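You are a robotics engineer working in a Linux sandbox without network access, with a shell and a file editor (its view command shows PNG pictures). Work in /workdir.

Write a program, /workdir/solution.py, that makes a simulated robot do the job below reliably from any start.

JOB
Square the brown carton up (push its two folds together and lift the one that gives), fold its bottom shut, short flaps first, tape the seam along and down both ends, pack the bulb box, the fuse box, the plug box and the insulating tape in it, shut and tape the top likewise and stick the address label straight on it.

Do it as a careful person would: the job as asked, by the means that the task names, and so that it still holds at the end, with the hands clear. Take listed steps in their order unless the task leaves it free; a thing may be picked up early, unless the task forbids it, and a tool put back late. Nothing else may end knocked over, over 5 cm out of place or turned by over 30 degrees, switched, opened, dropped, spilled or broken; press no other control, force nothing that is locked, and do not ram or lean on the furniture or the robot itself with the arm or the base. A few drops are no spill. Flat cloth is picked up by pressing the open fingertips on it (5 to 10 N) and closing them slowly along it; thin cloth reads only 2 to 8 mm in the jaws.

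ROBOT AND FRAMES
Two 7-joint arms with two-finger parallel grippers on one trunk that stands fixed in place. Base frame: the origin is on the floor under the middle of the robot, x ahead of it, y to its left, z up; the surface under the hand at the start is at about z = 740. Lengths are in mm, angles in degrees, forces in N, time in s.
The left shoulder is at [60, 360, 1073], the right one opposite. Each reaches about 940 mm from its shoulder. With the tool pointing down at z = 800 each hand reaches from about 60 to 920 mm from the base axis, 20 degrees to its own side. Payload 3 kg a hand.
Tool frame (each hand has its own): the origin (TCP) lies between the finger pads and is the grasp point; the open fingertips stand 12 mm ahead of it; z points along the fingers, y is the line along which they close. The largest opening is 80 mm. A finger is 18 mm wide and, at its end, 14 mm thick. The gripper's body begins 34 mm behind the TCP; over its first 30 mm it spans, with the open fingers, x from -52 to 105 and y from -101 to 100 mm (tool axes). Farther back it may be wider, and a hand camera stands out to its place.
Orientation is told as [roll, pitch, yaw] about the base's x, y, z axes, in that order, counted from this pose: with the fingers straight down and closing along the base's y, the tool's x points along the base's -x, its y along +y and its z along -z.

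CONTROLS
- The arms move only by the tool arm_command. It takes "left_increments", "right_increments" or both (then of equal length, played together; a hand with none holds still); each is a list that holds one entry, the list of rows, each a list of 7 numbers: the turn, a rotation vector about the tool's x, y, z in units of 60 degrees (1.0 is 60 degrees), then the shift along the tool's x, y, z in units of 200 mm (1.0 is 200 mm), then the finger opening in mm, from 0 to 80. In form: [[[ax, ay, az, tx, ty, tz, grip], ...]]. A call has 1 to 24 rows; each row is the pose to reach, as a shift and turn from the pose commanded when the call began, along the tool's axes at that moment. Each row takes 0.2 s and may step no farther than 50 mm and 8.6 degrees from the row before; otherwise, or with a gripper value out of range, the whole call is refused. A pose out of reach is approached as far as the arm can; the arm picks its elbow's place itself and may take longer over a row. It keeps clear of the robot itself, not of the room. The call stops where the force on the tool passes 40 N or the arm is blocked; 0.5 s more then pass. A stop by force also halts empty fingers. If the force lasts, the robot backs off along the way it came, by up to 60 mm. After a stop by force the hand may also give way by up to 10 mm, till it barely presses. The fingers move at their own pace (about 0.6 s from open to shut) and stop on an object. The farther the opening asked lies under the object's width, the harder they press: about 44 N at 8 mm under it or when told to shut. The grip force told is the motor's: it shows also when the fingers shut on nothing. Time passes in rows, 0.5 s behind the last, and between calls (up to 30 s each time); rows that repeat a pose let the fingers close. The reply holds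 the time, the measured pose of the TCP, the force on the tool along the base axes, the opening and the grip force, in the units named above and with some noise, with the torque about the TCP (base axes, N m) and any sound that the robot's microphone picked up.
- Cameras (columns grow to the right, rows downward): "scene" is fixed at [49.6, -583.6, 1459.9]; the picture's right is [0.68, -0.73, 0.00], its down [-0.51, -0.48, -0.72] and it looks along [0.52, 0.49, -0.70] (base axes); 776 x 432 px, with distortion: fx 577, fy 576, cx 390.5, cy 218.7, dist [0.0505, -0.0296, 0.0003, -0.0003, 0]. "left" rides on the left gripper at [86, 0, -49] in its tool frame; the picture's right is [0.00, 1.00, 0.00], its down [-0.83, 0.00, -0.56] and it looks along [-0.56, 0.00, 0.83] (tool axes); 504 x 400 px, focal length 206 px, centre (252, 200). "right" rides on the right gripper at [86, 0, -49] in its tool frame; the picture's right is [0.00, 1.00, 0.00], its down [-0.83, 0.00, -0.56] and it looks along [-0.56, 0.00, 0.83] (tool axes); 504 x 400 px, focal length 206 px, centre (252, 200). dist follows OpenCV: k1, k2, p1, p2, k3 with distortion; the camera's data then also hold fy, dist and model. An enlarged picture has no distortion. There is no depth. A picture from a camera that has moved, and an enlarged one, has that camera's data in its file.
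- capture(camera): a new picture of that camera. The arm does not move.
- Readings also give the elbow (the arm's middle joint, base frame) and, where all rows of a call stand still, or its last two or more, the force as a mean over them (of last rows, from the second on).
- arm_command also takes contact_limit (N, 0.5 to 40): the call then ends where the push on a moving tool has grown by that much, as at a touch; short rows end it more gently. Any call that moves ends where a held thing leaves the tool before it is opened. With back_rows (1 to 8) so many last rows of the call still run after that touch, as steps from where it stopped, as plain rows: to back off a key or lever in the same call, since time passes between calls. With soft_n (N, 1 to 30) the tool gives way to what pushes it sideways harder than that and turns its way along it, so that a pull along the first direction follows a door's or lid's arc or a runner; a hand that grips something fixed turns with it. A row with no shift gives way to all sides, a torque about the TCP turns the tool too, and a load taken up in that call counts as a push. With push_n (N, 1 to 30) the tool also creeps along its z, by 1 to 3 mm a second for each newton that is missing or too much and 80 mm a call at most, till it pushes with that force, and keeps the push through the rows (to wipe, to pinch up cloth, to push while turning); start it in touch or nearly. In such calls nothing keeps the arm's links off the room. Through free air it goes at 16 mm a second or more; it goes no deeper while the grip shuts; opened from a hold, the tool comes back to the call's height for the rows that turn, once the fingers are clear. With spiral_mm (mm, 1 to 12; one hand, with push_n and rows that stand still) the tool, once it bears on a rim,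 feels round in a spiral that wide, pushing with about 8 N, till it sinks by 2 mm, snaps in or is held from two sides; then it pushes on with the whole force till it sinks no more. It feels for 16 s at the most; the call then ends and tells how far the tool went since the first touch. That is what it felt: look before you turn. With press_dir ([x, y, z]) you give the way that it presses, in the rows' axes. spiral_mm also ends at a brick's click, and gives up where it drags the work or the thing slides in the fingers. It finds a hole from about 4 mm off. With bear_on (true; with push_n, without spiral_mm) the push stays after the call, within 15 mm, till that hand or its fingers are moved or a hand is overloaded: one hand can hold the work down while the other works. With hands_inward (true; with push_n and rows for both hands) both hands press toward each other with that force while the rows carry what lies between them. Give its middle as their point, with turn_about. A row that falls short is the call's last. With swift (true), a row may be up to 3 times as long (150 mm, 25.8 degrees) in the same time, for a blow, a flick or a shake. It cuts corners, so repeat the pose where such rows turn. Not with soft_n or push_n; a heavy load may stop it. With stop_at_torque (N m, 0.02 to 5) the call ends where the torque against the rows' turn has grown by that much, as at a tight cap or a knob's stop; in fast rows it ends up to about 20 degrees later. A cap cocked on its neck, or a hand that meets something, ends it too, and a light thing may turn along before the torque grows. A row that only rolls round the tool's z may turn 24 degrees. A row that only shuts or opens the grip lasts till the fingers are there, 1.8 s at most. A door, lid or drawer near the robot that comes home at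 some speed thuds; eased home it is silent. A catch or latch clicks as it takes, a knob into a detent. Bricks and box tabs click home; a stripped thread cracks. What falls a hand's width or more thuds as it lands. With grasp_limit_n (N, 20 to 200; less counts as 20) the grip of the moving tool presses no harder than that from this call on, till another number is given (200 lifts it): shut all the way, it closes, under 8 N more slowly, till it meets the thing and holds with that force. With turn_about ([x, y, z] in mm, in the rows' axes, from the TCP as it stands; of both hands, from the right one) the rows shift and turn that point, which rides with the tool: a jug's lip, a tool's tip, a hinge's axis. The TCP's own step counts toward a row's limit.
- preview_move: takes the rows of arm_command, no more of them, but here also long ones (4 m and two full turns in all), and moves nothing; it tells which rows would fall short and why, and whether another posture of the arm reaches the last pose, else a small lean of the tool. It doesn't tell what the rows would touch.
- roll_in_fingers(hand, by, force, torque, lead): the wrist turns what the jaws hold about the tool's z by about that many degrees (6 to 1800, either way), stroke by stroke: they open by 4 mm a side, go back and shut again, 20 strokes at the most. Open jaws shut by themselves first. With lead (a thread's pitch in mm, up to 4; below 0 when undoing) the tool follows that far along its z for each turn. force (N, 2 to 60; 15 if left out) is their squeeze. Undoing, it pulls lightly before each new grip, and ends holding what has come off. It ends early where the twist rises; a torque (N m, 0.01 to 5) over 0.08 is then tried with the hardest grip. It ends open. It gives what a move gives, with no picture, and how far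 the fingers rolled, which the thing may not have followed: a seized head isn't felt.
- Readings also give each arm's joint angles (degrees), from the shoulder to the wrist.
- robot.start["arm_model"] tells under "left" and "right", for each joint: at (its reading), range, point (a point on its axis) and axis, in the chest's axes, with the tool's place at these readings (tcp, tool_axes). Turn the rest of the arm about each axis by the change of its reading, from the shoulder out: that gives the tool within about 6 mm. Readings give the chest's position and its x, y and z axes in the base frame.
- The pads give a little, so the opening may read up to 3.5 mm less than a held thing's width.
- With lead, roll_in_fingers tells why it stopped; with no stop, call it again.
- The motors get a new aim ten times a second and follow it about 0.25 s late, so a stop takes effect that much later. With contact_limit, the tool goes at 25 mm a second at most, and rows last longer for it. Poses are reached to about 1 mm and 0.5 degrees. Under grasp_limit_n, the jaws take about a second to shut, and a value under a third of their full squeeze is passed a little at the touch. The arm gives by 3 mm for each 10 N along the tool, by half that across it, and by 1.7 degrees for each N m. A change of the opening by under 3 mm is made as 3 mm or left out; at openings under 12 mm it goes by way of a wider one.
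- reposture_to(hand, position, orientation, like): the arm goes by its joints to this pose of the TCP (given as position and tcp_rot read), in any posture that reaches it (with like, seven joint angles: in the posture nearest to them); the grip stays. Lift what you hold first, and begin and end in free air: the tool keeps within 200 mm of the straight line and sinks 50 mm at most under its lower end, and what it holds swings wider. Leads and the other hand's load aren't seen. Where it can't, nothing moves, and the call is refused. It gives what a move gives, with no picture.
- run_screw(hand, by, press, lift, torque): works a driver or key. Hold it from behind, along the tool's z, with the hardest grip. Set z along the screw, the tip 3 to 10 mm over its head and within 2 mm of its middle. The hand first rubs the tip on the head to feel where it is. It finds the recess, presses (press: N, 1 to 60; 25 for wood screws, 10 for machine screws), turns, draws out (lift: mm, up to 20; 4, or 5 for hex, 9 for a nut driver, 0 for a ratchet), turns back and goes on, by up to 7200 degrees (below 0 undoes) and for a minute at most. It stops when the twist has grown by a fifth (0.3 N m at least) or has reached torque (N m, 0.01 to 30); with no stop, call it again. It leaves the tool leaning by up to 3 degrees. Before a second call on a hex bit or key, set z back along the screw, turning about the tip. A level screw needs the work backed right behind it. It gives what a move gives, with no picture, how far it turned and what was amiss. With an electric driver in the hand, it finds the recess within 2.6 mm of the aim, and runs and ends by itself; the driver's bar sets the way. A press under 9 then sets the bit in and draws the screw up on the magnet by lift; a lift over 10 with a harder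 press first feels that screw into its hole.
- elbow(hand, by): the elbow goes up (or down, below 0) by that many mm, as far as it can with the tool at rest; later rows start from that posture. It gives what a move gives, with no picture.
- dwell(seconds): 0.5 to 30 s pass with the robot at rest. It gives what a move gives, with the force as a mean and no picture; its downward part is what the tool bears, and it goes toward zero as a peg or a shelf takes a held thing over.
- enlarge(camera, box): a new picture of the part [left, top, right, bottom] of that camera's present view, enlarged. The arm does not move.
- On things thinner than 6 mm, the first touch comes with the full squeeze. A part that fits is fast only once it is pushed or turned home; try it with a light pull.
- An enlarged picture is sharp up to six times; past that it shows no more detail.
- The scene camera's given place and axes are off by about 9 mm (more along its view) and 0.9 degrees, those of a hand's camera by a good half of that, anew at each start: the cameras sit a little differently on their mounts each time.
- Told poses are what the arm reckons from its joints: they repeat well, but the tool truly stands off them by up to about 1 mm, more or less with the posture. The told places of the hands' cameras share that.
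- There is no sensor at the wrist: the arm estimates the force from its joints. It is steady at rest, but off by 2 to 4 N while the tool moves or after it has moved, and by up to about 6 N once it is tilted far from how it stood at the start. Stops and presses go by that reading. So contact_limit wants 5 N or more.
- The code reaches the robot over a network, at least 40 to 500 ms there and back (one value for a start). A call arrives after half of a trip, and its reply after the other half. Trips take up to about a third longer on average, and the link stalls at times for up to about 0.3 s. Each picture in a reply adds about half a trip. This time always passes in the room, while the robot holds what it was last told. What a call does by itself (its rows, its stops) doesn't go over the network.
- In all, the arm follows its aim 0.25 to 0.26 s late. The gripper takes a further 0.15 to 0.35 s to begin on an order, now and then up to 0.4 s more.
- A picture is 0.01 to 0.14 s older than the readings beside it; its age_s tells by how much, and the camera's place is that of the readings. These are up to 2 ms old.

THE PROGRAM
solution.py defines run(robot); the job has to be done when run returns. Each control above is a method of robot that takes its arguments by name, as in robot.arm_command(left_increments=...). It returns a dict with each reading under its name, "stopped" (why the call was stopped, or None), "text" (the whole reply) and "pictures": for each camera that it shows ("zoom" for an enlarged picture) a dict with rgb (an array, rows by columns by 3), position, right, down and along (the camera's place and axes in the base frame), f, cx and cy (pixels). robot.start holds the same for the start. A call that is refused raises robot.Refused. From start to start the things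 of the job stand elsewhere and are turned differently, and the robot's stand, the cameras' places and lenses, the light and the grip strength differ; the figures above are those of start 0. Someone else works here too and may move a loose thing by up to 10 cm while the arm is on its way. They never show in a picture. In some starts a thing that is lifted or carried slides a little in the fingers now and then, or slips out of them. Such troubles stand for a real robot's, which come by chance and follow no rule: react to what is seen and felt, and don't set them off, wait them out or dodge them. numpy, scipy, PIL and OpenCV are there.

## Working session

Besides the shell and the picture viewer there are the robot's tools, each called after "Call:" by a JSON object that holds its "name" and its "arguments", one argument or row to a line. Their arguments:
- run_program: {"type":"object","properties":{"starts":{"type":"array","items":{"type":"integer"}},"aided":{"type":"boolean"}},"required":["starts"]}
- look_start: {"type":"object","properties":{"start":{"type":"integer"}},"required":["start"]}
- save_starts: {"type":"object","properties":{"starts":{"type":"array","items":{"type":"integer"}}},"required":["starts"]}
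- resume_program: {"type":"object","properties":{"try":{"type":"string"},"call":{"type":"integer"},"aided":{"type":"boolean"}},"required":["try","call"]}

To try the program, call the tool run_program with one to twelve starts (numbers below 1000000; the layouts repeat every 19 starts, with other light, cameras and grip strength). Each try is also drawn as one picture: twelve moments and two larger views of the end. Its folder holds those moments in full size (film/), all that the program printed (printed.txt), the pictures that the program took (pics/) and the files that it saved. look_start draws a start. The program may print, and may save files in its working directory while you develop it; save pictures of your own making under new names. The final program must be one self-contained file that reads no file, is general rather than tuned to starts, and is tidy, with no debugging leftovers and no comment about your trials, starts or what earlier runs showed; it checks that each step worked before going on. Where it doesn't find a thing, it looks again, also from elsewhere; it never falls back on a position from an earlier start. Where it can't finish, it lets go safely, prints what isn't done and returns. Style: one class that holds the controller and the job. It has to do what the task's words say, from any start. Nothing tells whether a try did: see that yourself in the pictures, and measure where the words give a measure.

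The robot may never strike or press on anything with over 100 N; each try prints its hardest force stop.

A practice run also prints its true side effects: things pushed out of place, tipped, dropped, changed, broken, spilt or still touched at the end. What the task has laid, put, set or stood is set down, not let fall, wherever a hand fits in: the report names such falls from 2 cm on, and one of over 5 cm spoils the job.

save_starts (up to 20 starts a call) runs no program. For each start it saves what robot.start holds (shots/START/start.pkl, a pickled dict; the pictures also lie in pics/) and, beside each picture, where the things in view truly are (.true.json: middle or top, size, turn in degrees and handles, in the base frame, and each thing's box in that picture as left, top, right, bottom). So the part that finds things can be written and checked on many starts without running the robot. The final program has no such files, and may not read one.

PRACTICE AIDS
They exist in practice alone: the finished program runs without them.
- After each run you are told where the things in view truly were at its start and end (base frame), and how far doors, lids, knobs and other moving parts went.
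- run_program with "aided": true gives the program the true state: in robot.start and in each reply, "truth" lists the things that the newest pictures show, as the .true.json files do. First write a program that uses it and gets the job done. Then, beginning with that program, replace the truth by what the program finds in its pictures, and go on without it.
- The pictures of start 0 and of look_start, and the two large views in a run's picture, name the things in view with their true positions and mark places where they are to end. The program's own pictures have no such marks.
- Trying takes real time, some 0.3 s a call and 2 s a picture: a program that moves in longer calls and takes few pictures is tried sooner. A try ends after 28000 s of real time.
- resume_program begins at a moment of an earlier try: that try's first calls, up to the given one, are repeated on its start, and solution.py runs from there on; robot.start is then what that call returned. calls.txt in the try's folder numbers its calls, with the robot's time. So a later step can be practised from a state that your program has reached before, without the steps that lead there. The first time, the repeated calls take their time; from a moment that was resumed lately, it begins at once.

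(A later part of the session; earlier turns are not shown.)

```bash
cd /workdir && wc -l src/*.py && cat /tmp/a0.txt | tail -40 && sed -n 1,330p src/d_job.py
```

```text
   341 src/a_head.py
   364 src/b_motion.py
   265 src/c2_find.py
   224 src/c_vision.py
  1147 src/d_job.py
   156 src/dev.py
  2497 total
108 [] 0.47 0.60 0.85 0.80 0.55 0.42 0.51 0.68 11s
109 [] 0.50 0.43 0.54 0.76 0.54 0.46 0.38 0.67 12s
110 [] 0.60 0.53 0.84 0.87 0.49 0.33 0.48 0.61 11s
112 [] 0.48 0.47 0.84 0.85 0.40 0.35 0.59 0.71 11s
116 [] 0.55 0.46 0.89 0.81 0.65 0.46 0.43 0.73 13s
120 [] 0.59 0.56 0.88 0.82 0.44 0.55 0.47 0.70 11s
121 [] 0.50 0.38 0.86 0.81 0.50 0.51 0.46 0.74 tape gun[ 1.  5. -1.] 10s
122 [] 0.48 0.46 0.86 0.86 0.57 0.29 0.49 0.61 12s
123 [] 0.53 0.47 0.88 0.79 0.63 0.35 0.52 0.69 11s
124 [] 0.63 0.63 0.85 0.88 0.57 0.41 0.54 0.73 12s
125 [] 0.50 0.48 0.83 0.85 0.46 0.53 0.44 0.74 11s
126 [] 0.53 0.46 0.89 0.87 0.47 0.49 0.48 0.77 11s
127 [] 0.53 0.58 0.83 0.83 0.55 0.39 0.54 0.67 11s
128 [] 0.60 0.40 0.88 0.78 0.51 0.47 0.42 0.69 10s
129 [] 0.52 0.56 0.79 0.85 0.49 0.33 0.42 0.62 12s
130 [] 0.55 0.55 0.80 0.86 0.62 0.39 0.45 0.68 11s
131 [] 0.53 0.48 0.80 0.84 0.48 0.37 0.61 0.74 tape gun[2. 5. 1.] 11s
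132 [] 0.44 0.48 0.84 0.83 0.56 0.36 0.53 0.75 12s
133 [] 0.55 0.52 0.86 0.81 0.59 0.34 0.50 0.69 12s
134 [] 0.50 0.54 0.82 0.84 0.56 0.33 0.53 0.69 12s
135 [] 0.54 0.48 0.87 0.84 0.62 0.43 0.46 0.72 12s
136 [] 0.64 0.49 0.78 0.78 0.47 0.41 0.55 0.60 11s
137 [] 0.57 0.54 0.77 0.85 0.50 0.30 0.44 0.75 tape gun[ 5.  2. -0.] 12s
138 [] 0.63 0.64 0.81 0.90 0.49 0.41 0.47 0.63 11s
140 [] 0.57 0.38 0.85 0.82 0.50 0.49 0.54 0.72 12s
141 [] 0.52 0.50 0.79 0.83 0.60 0.35 0.49 0.64 11s
142 [] 0.50 0.45 0.78 0.78 0.60 0.35 0.55 0.75 11s
143 [] 0.60 0.58 0.87 0.85 0.57 0.39 0.46 0.71 12s
144 [] 0.54 0.52 0.83 0.85 0.45 0.51 0.41 0.72 11s
145 [] 0.37 0.43 0.86 0.86 0.40 0.45 0.45 0.72 11s
146 [] 0.63 0.70 0.90 0.87 0.60 0.46 0.51 0.75 12s
147 [] 0.51 0.43 0.89 0.76 0.54 0.40 0.38 0.70 10s
148 [] 0.56 0.57 0.85 0.84 0.49 0.42 0.32 0.65 plug box[ 0. -1.  5.] 12s
149 [] 0.53 0.52 0.75 0.87 0.59 0.43 0.44 0.67 11s
150 [] 0.56 0.46 0.87 0.84 0.43 0.40 0.55 0.72 10s
151 [] 0.55 0.46 0.82 0.83 0.63 0.32 0.59 0.68 12s
152 [] 0.53 0.46 0.82 0.83 0.53 0.26 0.52 0.66 11s
153 [] 0.59 0.51 0.85 0.86 0.51 0.32 0.52 0.67 11s
154 [] 0.59 0.41 0.85 0.85 0.60 0.42 0.46 0.67 12s
155 [] 0.55 0.54 0.87 0.84 0.50 0.46 0.49 0.63 11s
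    # ------------------------------------------------------------------ where to work

    def frame_of(self, across):
        """The carton's place, with the yaw of the way ahead: along its length, or across it."""
        x, y, yaw = self.places['carton']
        return vec(x, y, wrap(yaw + 90 * across, 180))

    def station(self, outline, depth, works, arriving, gap=(25, 4), turns=(-10, 0, 10, 20, 30)):
        """The best place for the carton.  There its outline is clear of other things, it has so much depth of
        desk on the robot's side, and the arms can do the works, even if it comes to stand a little off.  Works are
        legs laid out round the origin, or functions that rate places.  Arriving rates the way to one place."""
        def rated(work, places, tries):
            return work(places) if callable(work) else self.rate(work, places, tries)[0]

        here = self.places['carton']
        xs = np.arange(self.desk + depth - 10, self.places['leaflet'][0] - 80, 15)
        ys = self.places['leaflet'][1] + np.arange(-240, 241, 24)
        places = np.array([*itertools.product(xs, ys, turns), self.frame_of(True), self.frame_of(False)])
        costs = (penalty(self.room_on_way(outline, places, places, 1), *gap)
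                 + penalty(places[:, 0] - self.desk - depth, 15, -15) + NO_GO * (np.abs(places[:, 2]) > 55)
                 + 0.01 * np.linalg.norm(places[:, :2] - here[:2], axis=1) + 0.02 * np.abs(places[:, 2]))
        for work in works:
            fit = costs < min(NO_GO, costs.min() + 40)
            costs[~fit] += NO_GO
            if fit.any():
                costs[fit] += rated(work, places[fit], 20)
        least, best = 2 * NO_GO, None
        for index in costs.argsort()[:80]:
            if costs[index] > min(least - 4, NO_GO):
                break
            way = arriving(places[index])
            if way < NO_GO and costs[index] + way < least:
                around = places[index] + np.array([(4, 4, 3), (4, -4, -3), (-4, 4, -3), (-4, -4, 3)])
                risk = np.mean(sum(rated(work, around, 40) for work in works) >= NO_GO)
                if costs[index] + way + 40 * risk < least:
                    least, best = costs[index] + way + 40 * risk, places[index]
        if best is None:
            raise RuntimeError('no room on the desk')
        return best

    def room_on_way(self, outline, starts, ends, count=10, name='carton'):
        """The least gap between an outline of a thing and the others, on straight ways."""
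        places = np.linspace(*np.broadcast_arrays(starts, ends), count)
        return gaps(laid_out(outline + 10 * UP, places), self.obstacles(name)).min((0, -1))

    def way_cost(self, outline, start, end):
        """How near the carton comes to other things on its way."""
        return penalty(self.room_on_way(outline, start, end), 20, min(5, self.room_on_way(outline, start, start) - 3))

    def work(self, legs, **outcome):
        """Runs legs on the carton and measures what came of it.  If they are cut short, the hands go back."""
        self.stage(legs)
        try:
            self.play(legs)
        except RuntimeError as trouble:
            print(f'Backing off: {trouble}')
            self.retrace()
            self.see_carton({}, outcome)
            self.see_goods(in_doubt=True)
        else:
            self.see_carton(outcome, {})
            self.see_goods(in_doubt=False)

    def cost_of(self, legs, but=('carton',)):
        return self.rate(legs, [ORIGIN], 40, but=but)[0][0]

    @staticmethod
    def circle(radius):
        return np.array([radius * ring / 4 * heading(turn)
                         for ring in (1, 2, 3, 4) for turn in range(0, 360, 60 // ring)])

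    @staticmethod
    def rectangle(ahead, aside):
        shares = np.linspace(-1, 1, 11)
        return np.array([(ahead * a, aside * b, 0) for a in shares for b in shares])

    # ------------------------------------------------------------------ squaring

    @staticmethod
    def fold_pose(hand, opened, lift, lean, force, slide):
        """The fingers' sides on one fold of the lying carton.  Its walls are opened by an angle, its long
        lower wall is lifted by another, and the corner that it stands on has slid so far to the right."""
        corner = vec(0, -35 - slide, TABLE + 3.2)
        folds = {'left': corner + 2 * HALF_LENGTH * vec(0, cos(lift), sin(lift)),
                 'right': corner + 2 * HALF_WIDTH * vec(0, -cos(opened - lift), sin(opened - lift))}
        axes = leaning(hand, lean[hand == 'right']) @ yawed(90 * SIDE[hand])
        squeeze = SIDE[hand] * unit(folds['right'] - folds['left']) * force / 2.75
        spot = vec(-8.7 - 3.3 * min(1, 1.3 * sin(min(opened, 90))), 0, 9.5 if hand == 'left' else 5)
        return touching(folds[hand] + squeeze, axes, spot, 40)

    def squaring(self):
        """Push the two folds together and lift the one that gives, past square, for the card springs back."""
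        def over(hand, height):
            return shifted(self.fold_pose(hand, 2, 0, (0, 0), -14, 0), height * UP)

        def away(hand, aside, height):
            return shifted(self.fold_pose(hand, 90, 11, (38, 0), -4, 145), vec(0, SIDE[hand] * aside, height))

        def arc(rows, step, wait=0):
            return both(self.fold_pose, rows, step=step, turn=4, wait=wait)

        return [both(over, [(140,), (60,)], step=25), both(over, [(16,)], step=5, options={'contact_limit': 15}),
                both(over, [(0,)], step=4, hold=1),
                both(self.fold_pose, [(2, 0, (0, 0), 31, 0)], step=3),
                arc([(4, 0, (0, 0), 31, 0), (7, 0, (0, 0), 28, 0), (10, 0, (0, 0), 22, 0), (15, 1, (0, 0), 14, 0),
                     (20, 2, (0, 0), 8, 0)], 4),
                arc([(30, 5, (3, 0), 5, 10), (50, 12, (10, 0), 2, 40), (70, 22, (18, 0), 2, 70),
                     (90, 32, (26, 0), 1, 100), (110, 38, (35, 0), 1, 120), (120, 40, (40, 0), 1, 130),
                     (133, 47, (47, 7), 1, 130)], 8, 20),
                arc([(120, 40, (40, 0), 1, 130), (100, 28, (40, 0), 0, 140), (90, 20, (38, 0), 0, 145)], 8),
                arc([(90, 11, (38, 0), 0, 145)], 5),
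                both(away, [(0, 0), (16, 3)], step=4), both(away, [(30, 60), (45, 170)], step=20)]

    def dragging(self, start, end):
        """Slide the flat carton under the fingertips of both hands."""
        across = heading(90 - (start[2] + end[2]) / 2)
        flat = placed(self.shape_of('carton'), (0, 0, -90))

        def press(hand, place, height, apart, nearer):
            spot = np.clip(SIDE[hand] * apart * across + nearer * np.cross(UP, across), (-100, -160, 0), (100, 160, 0))
            spot += TABLE * UP
            top = 50 - 50 * ray_depths(spot + 50 * UP, spot + vec(20, 0, 0) * [[-1], [0], [1]], flat).min()
            return touching(place * (1, 1, 0) + yawed(place[2]) @ spot + (top + height) * UP,
                            yawed(-90 * SIDE[hand]) @ FINGERS_DOWN @ about(LEFT, 4), vec(0, 0, 12.5), 12)

        def legs(*spread):
            return [both(press, [(start, 130, *spread), (start, 15, *spread)]),
                    both(press, [(start, -3.5, *spread)], step=4, hold=1),
                    both(press, [(place, -3.5, *spread) for place in np.linspace(start, end, 7)], step=5),
                    both(press, [(end, 15, *spread)], step=6), both(press, [(end, 130, *spread)])]

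        return min((legs(apart, nearer) for apart in (140, 115) for nearer in (0, 55)), key=self.cost_of)

    def room_to_slide(self, starts, ends):
        """The flat carton's least gap from other things and from the desk's edge, on straight ways."""
        return np.minimum(self.room_on_way(self.rectangle(126, 187), starts, ends),
                          np.minimum(starts, ends)[..., 0] - self.desk - 50)

    def next_slide(self, here, goal):
        """Where to slide the flat carton first on a free way to the goal; None if there is no such way."""
        needed = min(self.room_to_slide(here, here) - 2, 6)
        if self.room_to_slide(here, goal) < needed:
            vias = (here + goal) / 2 + np.random.default_rng(3).normal(size=(400, 3)) * (45, 60, 25)
            vias = vias[self.room_to_slide(here, vias) > needed]
            rooms = self.room_to_slide(vias, goal)
            if not (rooms > needed).any():
                return None
            goal = vias[(np.minimum(rooms, 20) - 0.02 * np.abs(vias - goal).sum(1) - NO_GO * (rooms < needed)).argmax()]
        return here + (goal - here) / np.ceil(abs(goal[2] - here[2]) / 50 + 1e-6)

    def square_up(self):
        works = [self.squaring(), at_place(self.standing_up(ORIGIN, ORIGIN)[:2], (0, -70, 0))]
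        for _ in range(8):
            here = vec(*self.places['carton'][:2], wrap(self.places['carton'][2] + 90))

            def sliding(place):
                if np.abs(place - here).max() < 1:
                    return 0
                end = self.next_slide(here, place)
                return NO_GO if end is None else 8 + 5 * (np.abs(end - place).max() > 1)

            goal = self.station(self.rectangle(126, 187), 85, works, sliding, (8, -8))
            if np.abs(goal - here).max() < 1:
                break
            end = self.next_slide(here, goal)
            self.work(self.dragging(here, end), place=end - (0, 0, 90))
        else:
            raise RuntimeError('the flat carton does not slide')
        self.work(at_place(self.squaring(), here), place=here - 70 * heading(here[2] + 90) - (0, 0, 90), skew=0)
        if 12 < abs(self.skew) < 80:
            raise RuntimeError('the carton did not stay square')
        return abs(self.skew) < 12

    # ------------------------------------------------------------------ turning the carton

    @staticmethod
    def pad_pose(hand, place, level, half, lean, tilt, offset):
        """The edge of the outer finger's pad on a side wall; the offset from the middle tilts with the hand."""
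        turn = yawed(place[2]) @ about(LEFT, tilt)
        point = vec(place[0], place[1], level) + turn @ (offset + SIDE[hand] * half * LEFT)
        return touching(point, turn @ leaning(hand, lean), vec(0, SIDE[hand] * 40, 12), 80)

    def standing_up(self, start, end):
        """Take the lying carton by its end walls and stand it on its far flaps."""
        low, high = MIDDLE_LEVEL['lying'], MIDDLE_LEVEL['inverted']
        grip = HALF_LENGTH - 0.5

        def pads(hand, place, level, half, tilt):
            return self.pad_pose(hand, place, level, half, 40, tilt, about(LEFT, 15) @ UP * 47)

        swing = [(start + share * (end - start), TABLE + (low - TABLE) * cos(90 * share)
                  + (high - TABLE) * sin(90 * share) + (22 if share < 1 else 10), grip, 90 * share - 15)
                 for share in np.linspace(0, 1, 10)]
        return [both(pads, [(start, low + 100, 130, -15), (start, low, 130, -15)]),
                both(pads, [(start, low, grip, -15)], step=4, hold=2), both(pads, swing, step=20, turn=5),
                both(pads, [(end, high, grip, 75)], step=4, hold=1), both(pads, [(end, high, 126, 75)], step=5),
                both(pads, [(end, high + 150, 135, 75), (end, high + 170, 145, 55)])]

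    def stand_up(self):
        start = self.frame_of(True)
        end = self.station(self.circle(140), 85, [self.short_folding('inverted'), self.standing_up(ORIGIN, ORIGIN)[3:]],
                           lambda place: self.cost_of(self.standing_up(start, place))
                           + self.way_cost(self.rectangle(120, 114), start, place))
        self.work(self.standing_up(start, end), stance='inverted', place=end - (0, 0, 90), skew=0, flaps=OPEN)
        return self.stance == 'inverted'

    def tipping(self, start, end, second):
        """Take the carton by its long walls and tip it a quarter turn toward the robot.  The second time it hangs
        from the pads and lands on an edge, which would jam on the desk unless they come down on an arc round it."""
        before, after = (MIDDLE_LEVEL[stance] for stance in (('inverted', 'on end'), ('on end', 'upright'))[second])
        contact, grip = (((0, 0, 34), 73.5), ((25, 0, 95.5), 70))[second]
        ahead = heading(end[2])

        def pads(hand, place, level, half, tilt, offset=contact):
            return self.pad_pose(hand, place, level, half, 55, tilt, about(LEFT, -55) @ offset)

        if second:
            swing = [(start, before + 15, grip, 55), ((start + end) / 2 + 40 * ahead, before + 28, grip, 30),
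                     (end + 25 * ahead, TABLE + 232, grip, 5, ORIGIN),
                     *((end + (28 - 225 * sin(angle)) * ahead, TABLE + 225 * cos(angle), grip, 5 - angle / 2, ORIGIN)
                       for angle in range(5, 46, 5)), (end + 5 * ahead, after + 28, grip, -35)]
        else:
            swing = [(start + share * (end - start),
                      TABLE + (before - TABLE) * cos(90 * share) + (after - TABLE) * sin(90 * share) + 10,
                      grip, 55 - 90 * share) for share in np.linspace(0, 1, 13)]
        return [both(pads, [(start, before + 90, 105, 55), (start, before, 97, 55)]),
                both(pads, [(start, before, grip, 55)], step=4, hold=2), both(pads, swing, step=20, turn=5),
                both(pads, [swing[-1], (end, after + 3.5 * second, grip, -35)], step=5, hold=1),
                both(pads, [(end, after + 3.5 * second, 94, -35)], step=5),
                both(pads, [(end - 25 * ahead, after + 35, 115, -35),
                            (end + 20 * ahead, after + 130 + 60 * second, 145, -5)])]

    def tip_on_end(self):
        self.doable(self.tipping(ORIGIN, ORIGIN, 0)[:2], False)
        start = self.frame_of(False)
        end = self.station(self.rectangle(150, 85), 70,
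                           [self.tipping(ORIGIN, ORIGIN, 0)[3:], self.tipping(ORIGIN, 25 * AHEAD, 1)[:3]],
                           lambda place: self.cost_of(self.tipping(start, place, 0))
                           + self.way_cost(self.rectangle(125, 80), start, place))
        self.work(self.tipping(start, end, 0), stance='on end', place=end + (0, 0, 180), skew=0, flaps=OPEN)
        return self.stance == 'on end'

    def tip_upright(self):
        start = self.frame_of(False)
        swinging_flap = [(ahead, aside, height) for ahead, height in ((190, 45), (245, 150)) for aside in (-75, 0, 75)]
        end = self.station(np.vstack([self.circle(140), swinging_flap]), 110,
                           [self.tipping(ORIGIN, ORIGIN, 1)[3:], self.spreading(), self.raising(), self.packing_costs],
                           lambda place: self.cost_of(self.tipping(start, place, 1)) + self.crowding(place)
                           + self.way_cost(self.rectangle(115, 80), start, place))
        self.work(self.tipping(start, end, 1), stance='upright', place=end, skew=0, flaps=OPEN)
        return self.stance == 'upright'

    def carrying(self, hand, flap, flip, end):
        """Pinch one upright flap and carry the carton along the desk to a place."""
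        start = self.places['carton']
        half, wall = (HALF_LENGTH, SHORT_WALL) if flap % 2 else (HALF_WIDTH, LONG_WALL)
        spot = (heading(90 * flap - 90) * (half + CARD / 2 - 55 * sin(self.flaps[flap]))
                + (MIDDLE_LEVEL[self.stance] + wall + 55) * UP)

        def pinch(share, height, opening):
            pose = spot + height * UP, yawed(90 * flap + flip) @ FINGERS_DOWN, opening
            return pose_at(pose, start + share * (end - start))

        return [{hand: [pinch(0, 80, 40), pinch(0, 0, 40)], 'step': 20}, {hand: [pinch(0, 0, 0)], 'hold': 4},
                {hand: [pinch(share, 2, 0) for share in np.linspace(0, 1, 11)] + [pinch(1, 0, 0)],
                 'step': 12, 'turn': 4},
                {hand: [pinch(1, 0, 40)], 'hold': 3}, {hand: [pinch(1, 80, 40)], 'step': 25}]

    def hugging(self, across, end):
        """Take the carton between the pads of both hands and slide it along the desk to a place."""
        start, way = self.frame_of(across), end - self.places['carton']

        def pads(hand, share, height, gap):
            half = (HALF_LENGTH if across else HALF_WIDTH) + CARD + gap
            return self.pad_pose(hand, start + share * way, self.top() - 22 + height, half, 48, 0, ORIGIN)

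        return [both(pads, [(0, 90, 30), (0, 0, 20)]), both(pads, [(0, 0, -5)], step=4, hold=2),
                both(pads, [(share, 2, -5) for share in np.linspace(0, 1, 7)], step=10, turn=4, hold=1),
                both(pads, [(1, 0, 18)], step=5), both(pads, [(1, 110, 32)])]

    def carries(self, end):
        """The ways to take the carton to a place: by a flap that stands up, or else by its walls."""
        if self.flaps[::2].max() > 25:
            return [self.hugging(across, end) for across in (False, True)]
        flaps = (0, 2) if self.flaps[::2].min() > -25 else (1, 3)
        return [self.carrying(*way, end) for way in itertools.product(HANDS, flaps, (0, 180))]

    def best_carrying(self, frame, across):
        """The cost, the legs and the end of the easiest carry to a station; no legs if the carton stands there."""
        x, y, yaw = start = self.places['carton']
        turn = wrap(frame[2] + 90 * across - yaw, 180)
        if np.linalg.norm(frame - (x, y, frame[2] + 2 * turn)) < 10:
            return 0, None, start
        plans = [(NO_GO, [], start)]
        for change in (turn, turn - 180 * np.sign(turn)):
            end = vec(*frame[:2], yaw + change)
            cost = 3 + 0.02 * abs(change) + self.way_cost(self.rectangle(114, 79), start, end)
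            if abs(change) < 135 and cost < NO_GO:
                plans += [(cost + self.cost_of(legs), legs, end) for legs in self.carries(end)]
        return min(plans, key=lambda plan: plan[0])

    def carry_for(self, works, across, depth=85, extra=lambda place: 0, outline=None, **choice):
        """Sets the carton where the works can be done, with its length along the way ahead or across it."""
        frame = self.station(self.circle(140) if outline is None else outline, depth, works,
                             lambda place: self.best_carrying(place, across)[0] + extra(place), **choice)
        for _ in range(4):
            _, legs, end = self.best_carrying(frame, across)
            if not legs:
                return
            self.work(legs, place=end)

    # ------------------------------------------------------------------ flaps

    @staticmethod
    def flap_pose(hand, stance, long, angle, radius, lean, gap=0, hook=False):
        """The inner fingertip on the flap at the hand's side: on its outside, or hooked behind it."""
        k = SIDE[hand]
        hinge = vec(0, k * ((HALF_WIDTH if long else HALF_LENGTH) + CARD / 2),
                    MIDDLE_LEVEL[stance] + (LONG_WALL if long else SHORT_WALL))
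        tip, outside = vec(0, -k * sin(angle), cos(angle)), vec(0, k * cos(angle), sin(angle))
        edge = 52 if angle + lean < 90 and not hook else 40
        return touching(hinge + radius * tip + outside * (CARD / 2 + gap) * (-1 if hook else 1),
                        leaning(hand, lean), vec(0, -k * edge, 12), 80)

    def short_folding(self, stance):
        """Both short flaps, pressed well past level and held there, so that they spring back to level."""
        def tips(hand, *row):
            return self.flap_pose(hand, stance, False, *row)

        return [both(tips, [(0, 140, 30, 25), (0, 50, 30, 18)], step=25),
```

```bash
cd /workdir && sed -n 740,985p src/d_job.py
```

```text
        return done

    def fetch_gun(self):
        """Takes the gun back to its place if it has been left elsewhere."""
        if self.gun_home is not None:
            self.take_gun()
            self.return_gun()
        return self.gun_home is None

    # ------------------------------------------------------------------ packing

    def packing_costs(self, places):
        """How well the goods can be brought to a carton at each of the places."""
        def putting(hand, k):
            axes = yawed(-90 * k) @ FINGERS_DOWN @ about(LEFT, 18)
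            return self.rate([{hand: [(vec(0, 10 * k, z), axes, 60) for z in (990, 800)]}], places)[0]

        puts = {hand: np.minimum(putting(hand, -1), putting(hand, 1)) for hand in HANDS}
        costs = 0
        for name in GOODS.keys() - self.packed:
            x, y, _ = self.places[name]
            spots = [(x, y, yaw) for yaw in range(0, 360, 45)]
            picks = {hand: np.sort(self.rate([{hand: [(UP * z, FINGERS_DOWN, 60) for z in (980, 790)]}], spots,
                                             but=list(self.things))[0])[2] for hand in HANDS}
            costs += np.minimum(np.min([picks[hand] + puts[hand] for hand in HANDS], 0), 30) / 2
            costs += penalty(np.linalg.norm(places[:, :2] - (x, y), axis=1), 260, 120) / 2
        return costs

    def inside_costs(self, points):
        """How tight the open carton is for sets of points that come down into it.  The long flaps give."""
        frame = self.frame_of(False)
        _, aside, above = np.abs((points - vec(*frame[:2], 0)) @ yawed(frame[2])).T
        beyond, above = aside - HALF_WIDTH, above - self.top()
        least, most = (np.maximum(-beyond, above * sin(angle) - beyond * cos(angle)).min(0) for angle in (50, 78))
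        return penalty(most, 10, 2) + 0.25 * np.maximum(3 - least, 0)

    @staticmethod
    def holding(size, point, yaw, holds, opening):
        """Poses of the hand on a thing that stands on a point.  A hold is a pitch, and a spot on the thing."""
        return [(point + max(size[2] + rise, 18) * UP - offset * heading(yaw),
                 yawed(yaw) @ FINGERS_DOWN @ about(LEFT, pitch), opening) for pitch, offset, rise in holds]

    @staticmethod
    def hull_of(poses):
        points = hand_points(poses[0][2])
        return np.array([position + points @ axes.T for position, axes, _ in poses])

    def tightness(self, poses, solids):
        """How near the hand comes to the solids and to the desk, on its way down to each of the poses."""
        points = self.hull_of(poses) + UP * np.arange(0, 71, 14)[:, None, None, None]
        near = [part for part in solids if gaps(poses[0][0], [part]) < 330]
        return penalty(np.minimum(gaps(points, near), points[..., 2] - TABLE + 6).min((0, 2)), 9, 2)

    def grasps(self, name, source, solids, longest=100):
        """For each way round that the jaws can take one of the goods: its turn, holds, poses and their costs."""
        size, round_ = self.lies[name], name == 'insulating tape'
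        for turn in range(0, 360, 30 if round_ else 90):
            length, width = size[:2] if turn % 180 == 0 else size[1::-1]
            if width <= 70 and length <= longest:
                reach = 0 if round_ else length / 2 - 12
                holds = np.array(list(itertools.product(
                    range(-10, 31, 5), np.unique(np.linspace(-reach, reach, 7)), (-4, 1))))
                poses = self.holding(size, vec(*source[:2], TABLE), source[2] + turn, holds, min(80, width + 20))
                costs = self.tightness(poses, solids) + np.abs(holds + (0, 0, 4)) @ (0.02, 0.05, 0.6) + 0.04 * width
                for missed in self.missed:
                    costs += [25 * np.exp(-angle_between(axes, missed) / 25) for _, axes, _ in poses]
                if costs.min() < NO_GO:
                    yield turn, holds, poses, costs

    def crowding(self, place):
        """How much an open carton at the place hinders the taking of the goods that are yet to be packed."""
        carton, names = placed(carton_shape('upright', 0, SPREAD), place), [n for n in GOODS if n not in self.packed]
        total = 0
        for number, name in enumerate(names):
            if gaps(vec(*self.places[name][:2], TABLE + 100), carton) < 130:
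                solids = self.obstacles('carton', *names[:number + 1]) + carton
                total += min([40] + [costs.min() for *_, costs in self.grasps(name, self.places[name], solids)]) - 2
        return total

    def transfers(self, name, source, spot, yaws, longest=100):
        """Ways to take one of the goods from a place and set it on a spot, with the hand at one of the yaws
        there: (cost, hand, grasp, release, the thing's place after it), the best first."""
        others = self.obstacles(name, 'carton')
        solids = others + placed(self.shape_of('carton'), self.places['carton'])
        ways = []
        for (turn, holds, grasps, taking), yaw in itertools.product(self.grasps(name, source, solids, longest), yaws):
            releases = self.holding(self.lies[name], spot, yaw, holds, grasps[0][2])
            if spot[2] > TABLE:
                costs = taking + self.inside_costs(self.hull_of(releases)) + self.tightness(releases, others)
            else:
                costs = taking + self.tightness(releases, solids)
            best = costs.argmin()
            for hand in HANDS * bool(costs[best] < NO_GO):
                reaching = sum(self.cost_of([{hand: [self.over(pose), pose]}], self.small_things())
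                               for pose in (grasps[best], releases[best]))
                ways.append((costs[best] + reaching, hand, grasps[best], releases[best], vec(*spot[:2], yaw - turn)))
        return sorted((way for way in ways if way[0] < NO_GO), key=lambda way: way[0])

    @staticmethod
    def small_things():
        return (*GOODS, 'carton', 'label')

    @staticmethod
    def over(pose):
        return shifted(pose, UP * (975 - pose[0][2]))

    def packings(self, name, source):
        aside, under, longest = SLOTS[name]
        frame = self.frame_of(False)
        spot = frame * (1, 1, 0) + aside * self.packing_side * heading(frame[2] + 90)
        spot[2] = TABLE + CARD + (self.lies[under][2] if under else 0)
        return self.transfers(name, source, spot, [frame[2] - 90, frame[2] + 90], longest)

    def next_transfer(self, name):
        """The way into the carton, or to a free spot from where there is one.  Also gives which of the two."""
        source = self.places[name]
        direct = self.packings(name, source)
        if direct and direct[0][0] < 28:
            return direct[0], True
        frame = self.frame_of(False)
        spots = np.array([(x, y, TABLE) for x in np.arange(self.desk + 55, 700, 25) for y in np.arange(-200, 300, 25)])
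        costs = (penalty(gaps(spots + 10 * UP, self.obstacles(name)), 110, 50)
                 + 0.01 * np.linalg.norm(spots[:, :2] - (450, frame[1] + 200), axis=1))
        best = (direct[0][0], direct[0], True) if direct else (2 * NO_GO, None, False)
        for _ in range(5):
            spot = spots[costs.argmin()]
            costs[np.linalg.norm(spots - spot, axis=1) < 60] += NO_GO
            for way in self.transfers(name, source, spot, [-90, -45, 0, 45, 90])[:6]:
                onward = self.packings(name, way[4])
                if onward and way[0] + onward[0][0] + 8 < best[0]:
                    best = (way[0] + onward[0][0] + 8, way, False)
            if best[0] < 30:
                break
        return best[1:]

    def take(self, name, hand, grasp):
        """Looks at one of the goods from close by and lifts it.  False if it has to be tried anew."""
        self.stage([{hand: [self.over(grasp), grasp]}], self.small_things())
        self.play([{hand: [shifted(grasp, 110 * UP)]}])
        before = self.places[name]
        if not self.find_near(hand, name, 6):
            if np.linalg.norm(self.places[name] - before) < 6:
                self.missed.append(grasp[1])
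            return False
        turn = yawed(self.places[name][2] - before[2])
        grasp = self.places[name] * (1, 1, 0) + turn @ (grasp[0] - before * (1, 1, 0)), turn @ grasp[1], grasp[2]
        self.play([{hand: [shifted(grasp, 35 * UP)]}])
        if self.lower(hand, grasp, 9):
            self.grip(hand, 0, grasp_limit_n=20)
            if min(abs(self.opening(hand) - side) for side in self.lies[name][:2]) < 5:
                self.pick_up(hand, name, functools.partial(self.set_down, name, hand, grasp, grasp, self.places[name]))
                self.loads[hand] = np.array([(0, 0, 10, 55)])
                self.play([{hand: [shifted(self.over(grasp), 0, 0)]}])
                return True
        self.missed.append(grasp[1])
        self.retrace()
        self.find_again(name)
        return False

    def slide_in_jaws(self, name, hand, place, height):
        """How far along the jaws one of the goods, held so high over a place, is seen to be off that place."""
        centre, axes, half, colour, sides = placed(self.shape_of(name), place)[0]
        corners = centre + height * UP + [(*xy, z) for xy in prism(sides)[0] for z in (-1, 1)] * half @ axes.T
        view = self.look(hand)
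        votes = np.nan_to_num(self.likeness(view, colour) - 0.2)

        def covered(slide):
            return votes[self.silhouette(view, corners + slide)].sum() - 8 * np.linalg.norm(slide)

        return max(np.outer(range(-66, 67, 3), np.cross(self.pose(hand)[1][:, 1], UP)), key=covered)

    def allow_for_slide(self, name, hand, release, place, height):
        """The hand's pose for letting one of the goods go, and the place where it then stands.  If it has slid so
        far that the hand would not fit into the carton, it has to be taken anew."""
        slide, inside = self.slide_in_jaws(name, hand, place, height + 150), height > CARD / 2
        if np.linalg.norm(slide) < 7:
            return release, place
        fitted = [shifted(release, -slide)]
        if (self.inside_costs(self.hull_of(fitted)) if inside else self.tightness(fitted, self.obstacles())) < 25:
            self.play([{hand: [shifted(fitted[0], 150 * UP, 0)]}])
            return fitted[0], place
        if inside and self.retakes < 3:
            self.retakes += 1
            raise RuntimeError('the ' + name + ' has slid in the jaws')
        self.jumbled |= inside
        return release, place + slide

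    def set_down(self, name, hand, grasp, release, place):
        """Lowers one of the goods till it bears on something.  In a jumbled carton it may bear on anything, so long
        as the flaps can shut."""
        self.stage([{hand: [shifted(self.over(release), 0, 0), shifted(release, 0, 0)]}], self.small_things())
        self.play([{hand: [shifted(release, 150 * UP, 0)]}])
        height = release[0][2] - grasp[0][2]
        release, place = self.allow_for_slide(name, hand, release, place, height)
        inside, below, above = height > CARD / 2, 0, 15
        if inside and self.jumbled:
            below, above = height, self.top() - TABLE - 10 - height - self.lies[name][2]
        self.lower(hand, shifted(release, (1 - below) * UP, 0), 14, 4 if below else 8)
        if not self.holds(hand):
            raise RuntimeError('the ' + name + ' has slipped out')
        if self.aim[hand][0][2] > release[0][2] + above:
            if inside and self.jumbled:
                self.packing_side *= -1
            self.jumbled |= inside
            self.play([{hand: [shifted(self.over(release), 0, 0)], 'step': 20}])
            raise RuntimeError('the ' + name + ' does not go down')
        opening = min(self.opening(hand) + 16, 80)
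        self.grip(hand, opening, grasp_limit_n=200)
        self.put_down(hand, name, place)
        self.play([{hand: [shifted(self.over(release), 0, opening)], 'step': 20}])

    def pack(self, name):
        def room_gained(places):
            apart = np.linalg.norm((np.vstack([self.places['carton'], places]) - self.places[name])[:, :2], axis=1)
            return penalty(apart[1:] - apart[0], 110, 25)

        for _ in range(4):
            if name in self.packed:
                break
            way, inside = self.next_transfer(name)
            if way is None:
                self.carry_for([room_gained, self.raising(), self.packing_costs], False, 110, self.crowding)
                continue
            _, hand, grasp, release, place = way
            if not self.take(name, hand, grasp):
                continue
            self.set_down(name, hand, grasp, release, place)
            if inside:
                del self.things[name]
                if not self.find_inside([self.look(hand)], name):
                    self.find_again(name)
        return name in self.packed

    # ------------------------------------------------------------------ the label

    @staticmethod
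    def label_pose(edge, flip, x, z, pitch, opening):
        """Fingers one over the other, their tips so far beyond and above the label's near edge."""
        axes = axes_from(vec(cos(pitch), 0, -sin(pitch)), flip * vec(sin(pitch), 0, cos(pitch)))
        return touching(edge + vec(x, 0, z), axes, vec(0, 0, 12), opening)

    def label_taking(self, hand, flip):
        def tips(*rows):
            return [self.label_pose(vec(-57, 0, LABEL_LEVEL), flip, x, z, 38, opening) for x, z, opening in rows]

        return [{hand: tips((-50, 110, 30), (-35, 3, 30)), 'step': 15}, {hand: tips((14, 0, 30)), 'step': 5, 'hold': 1},
```

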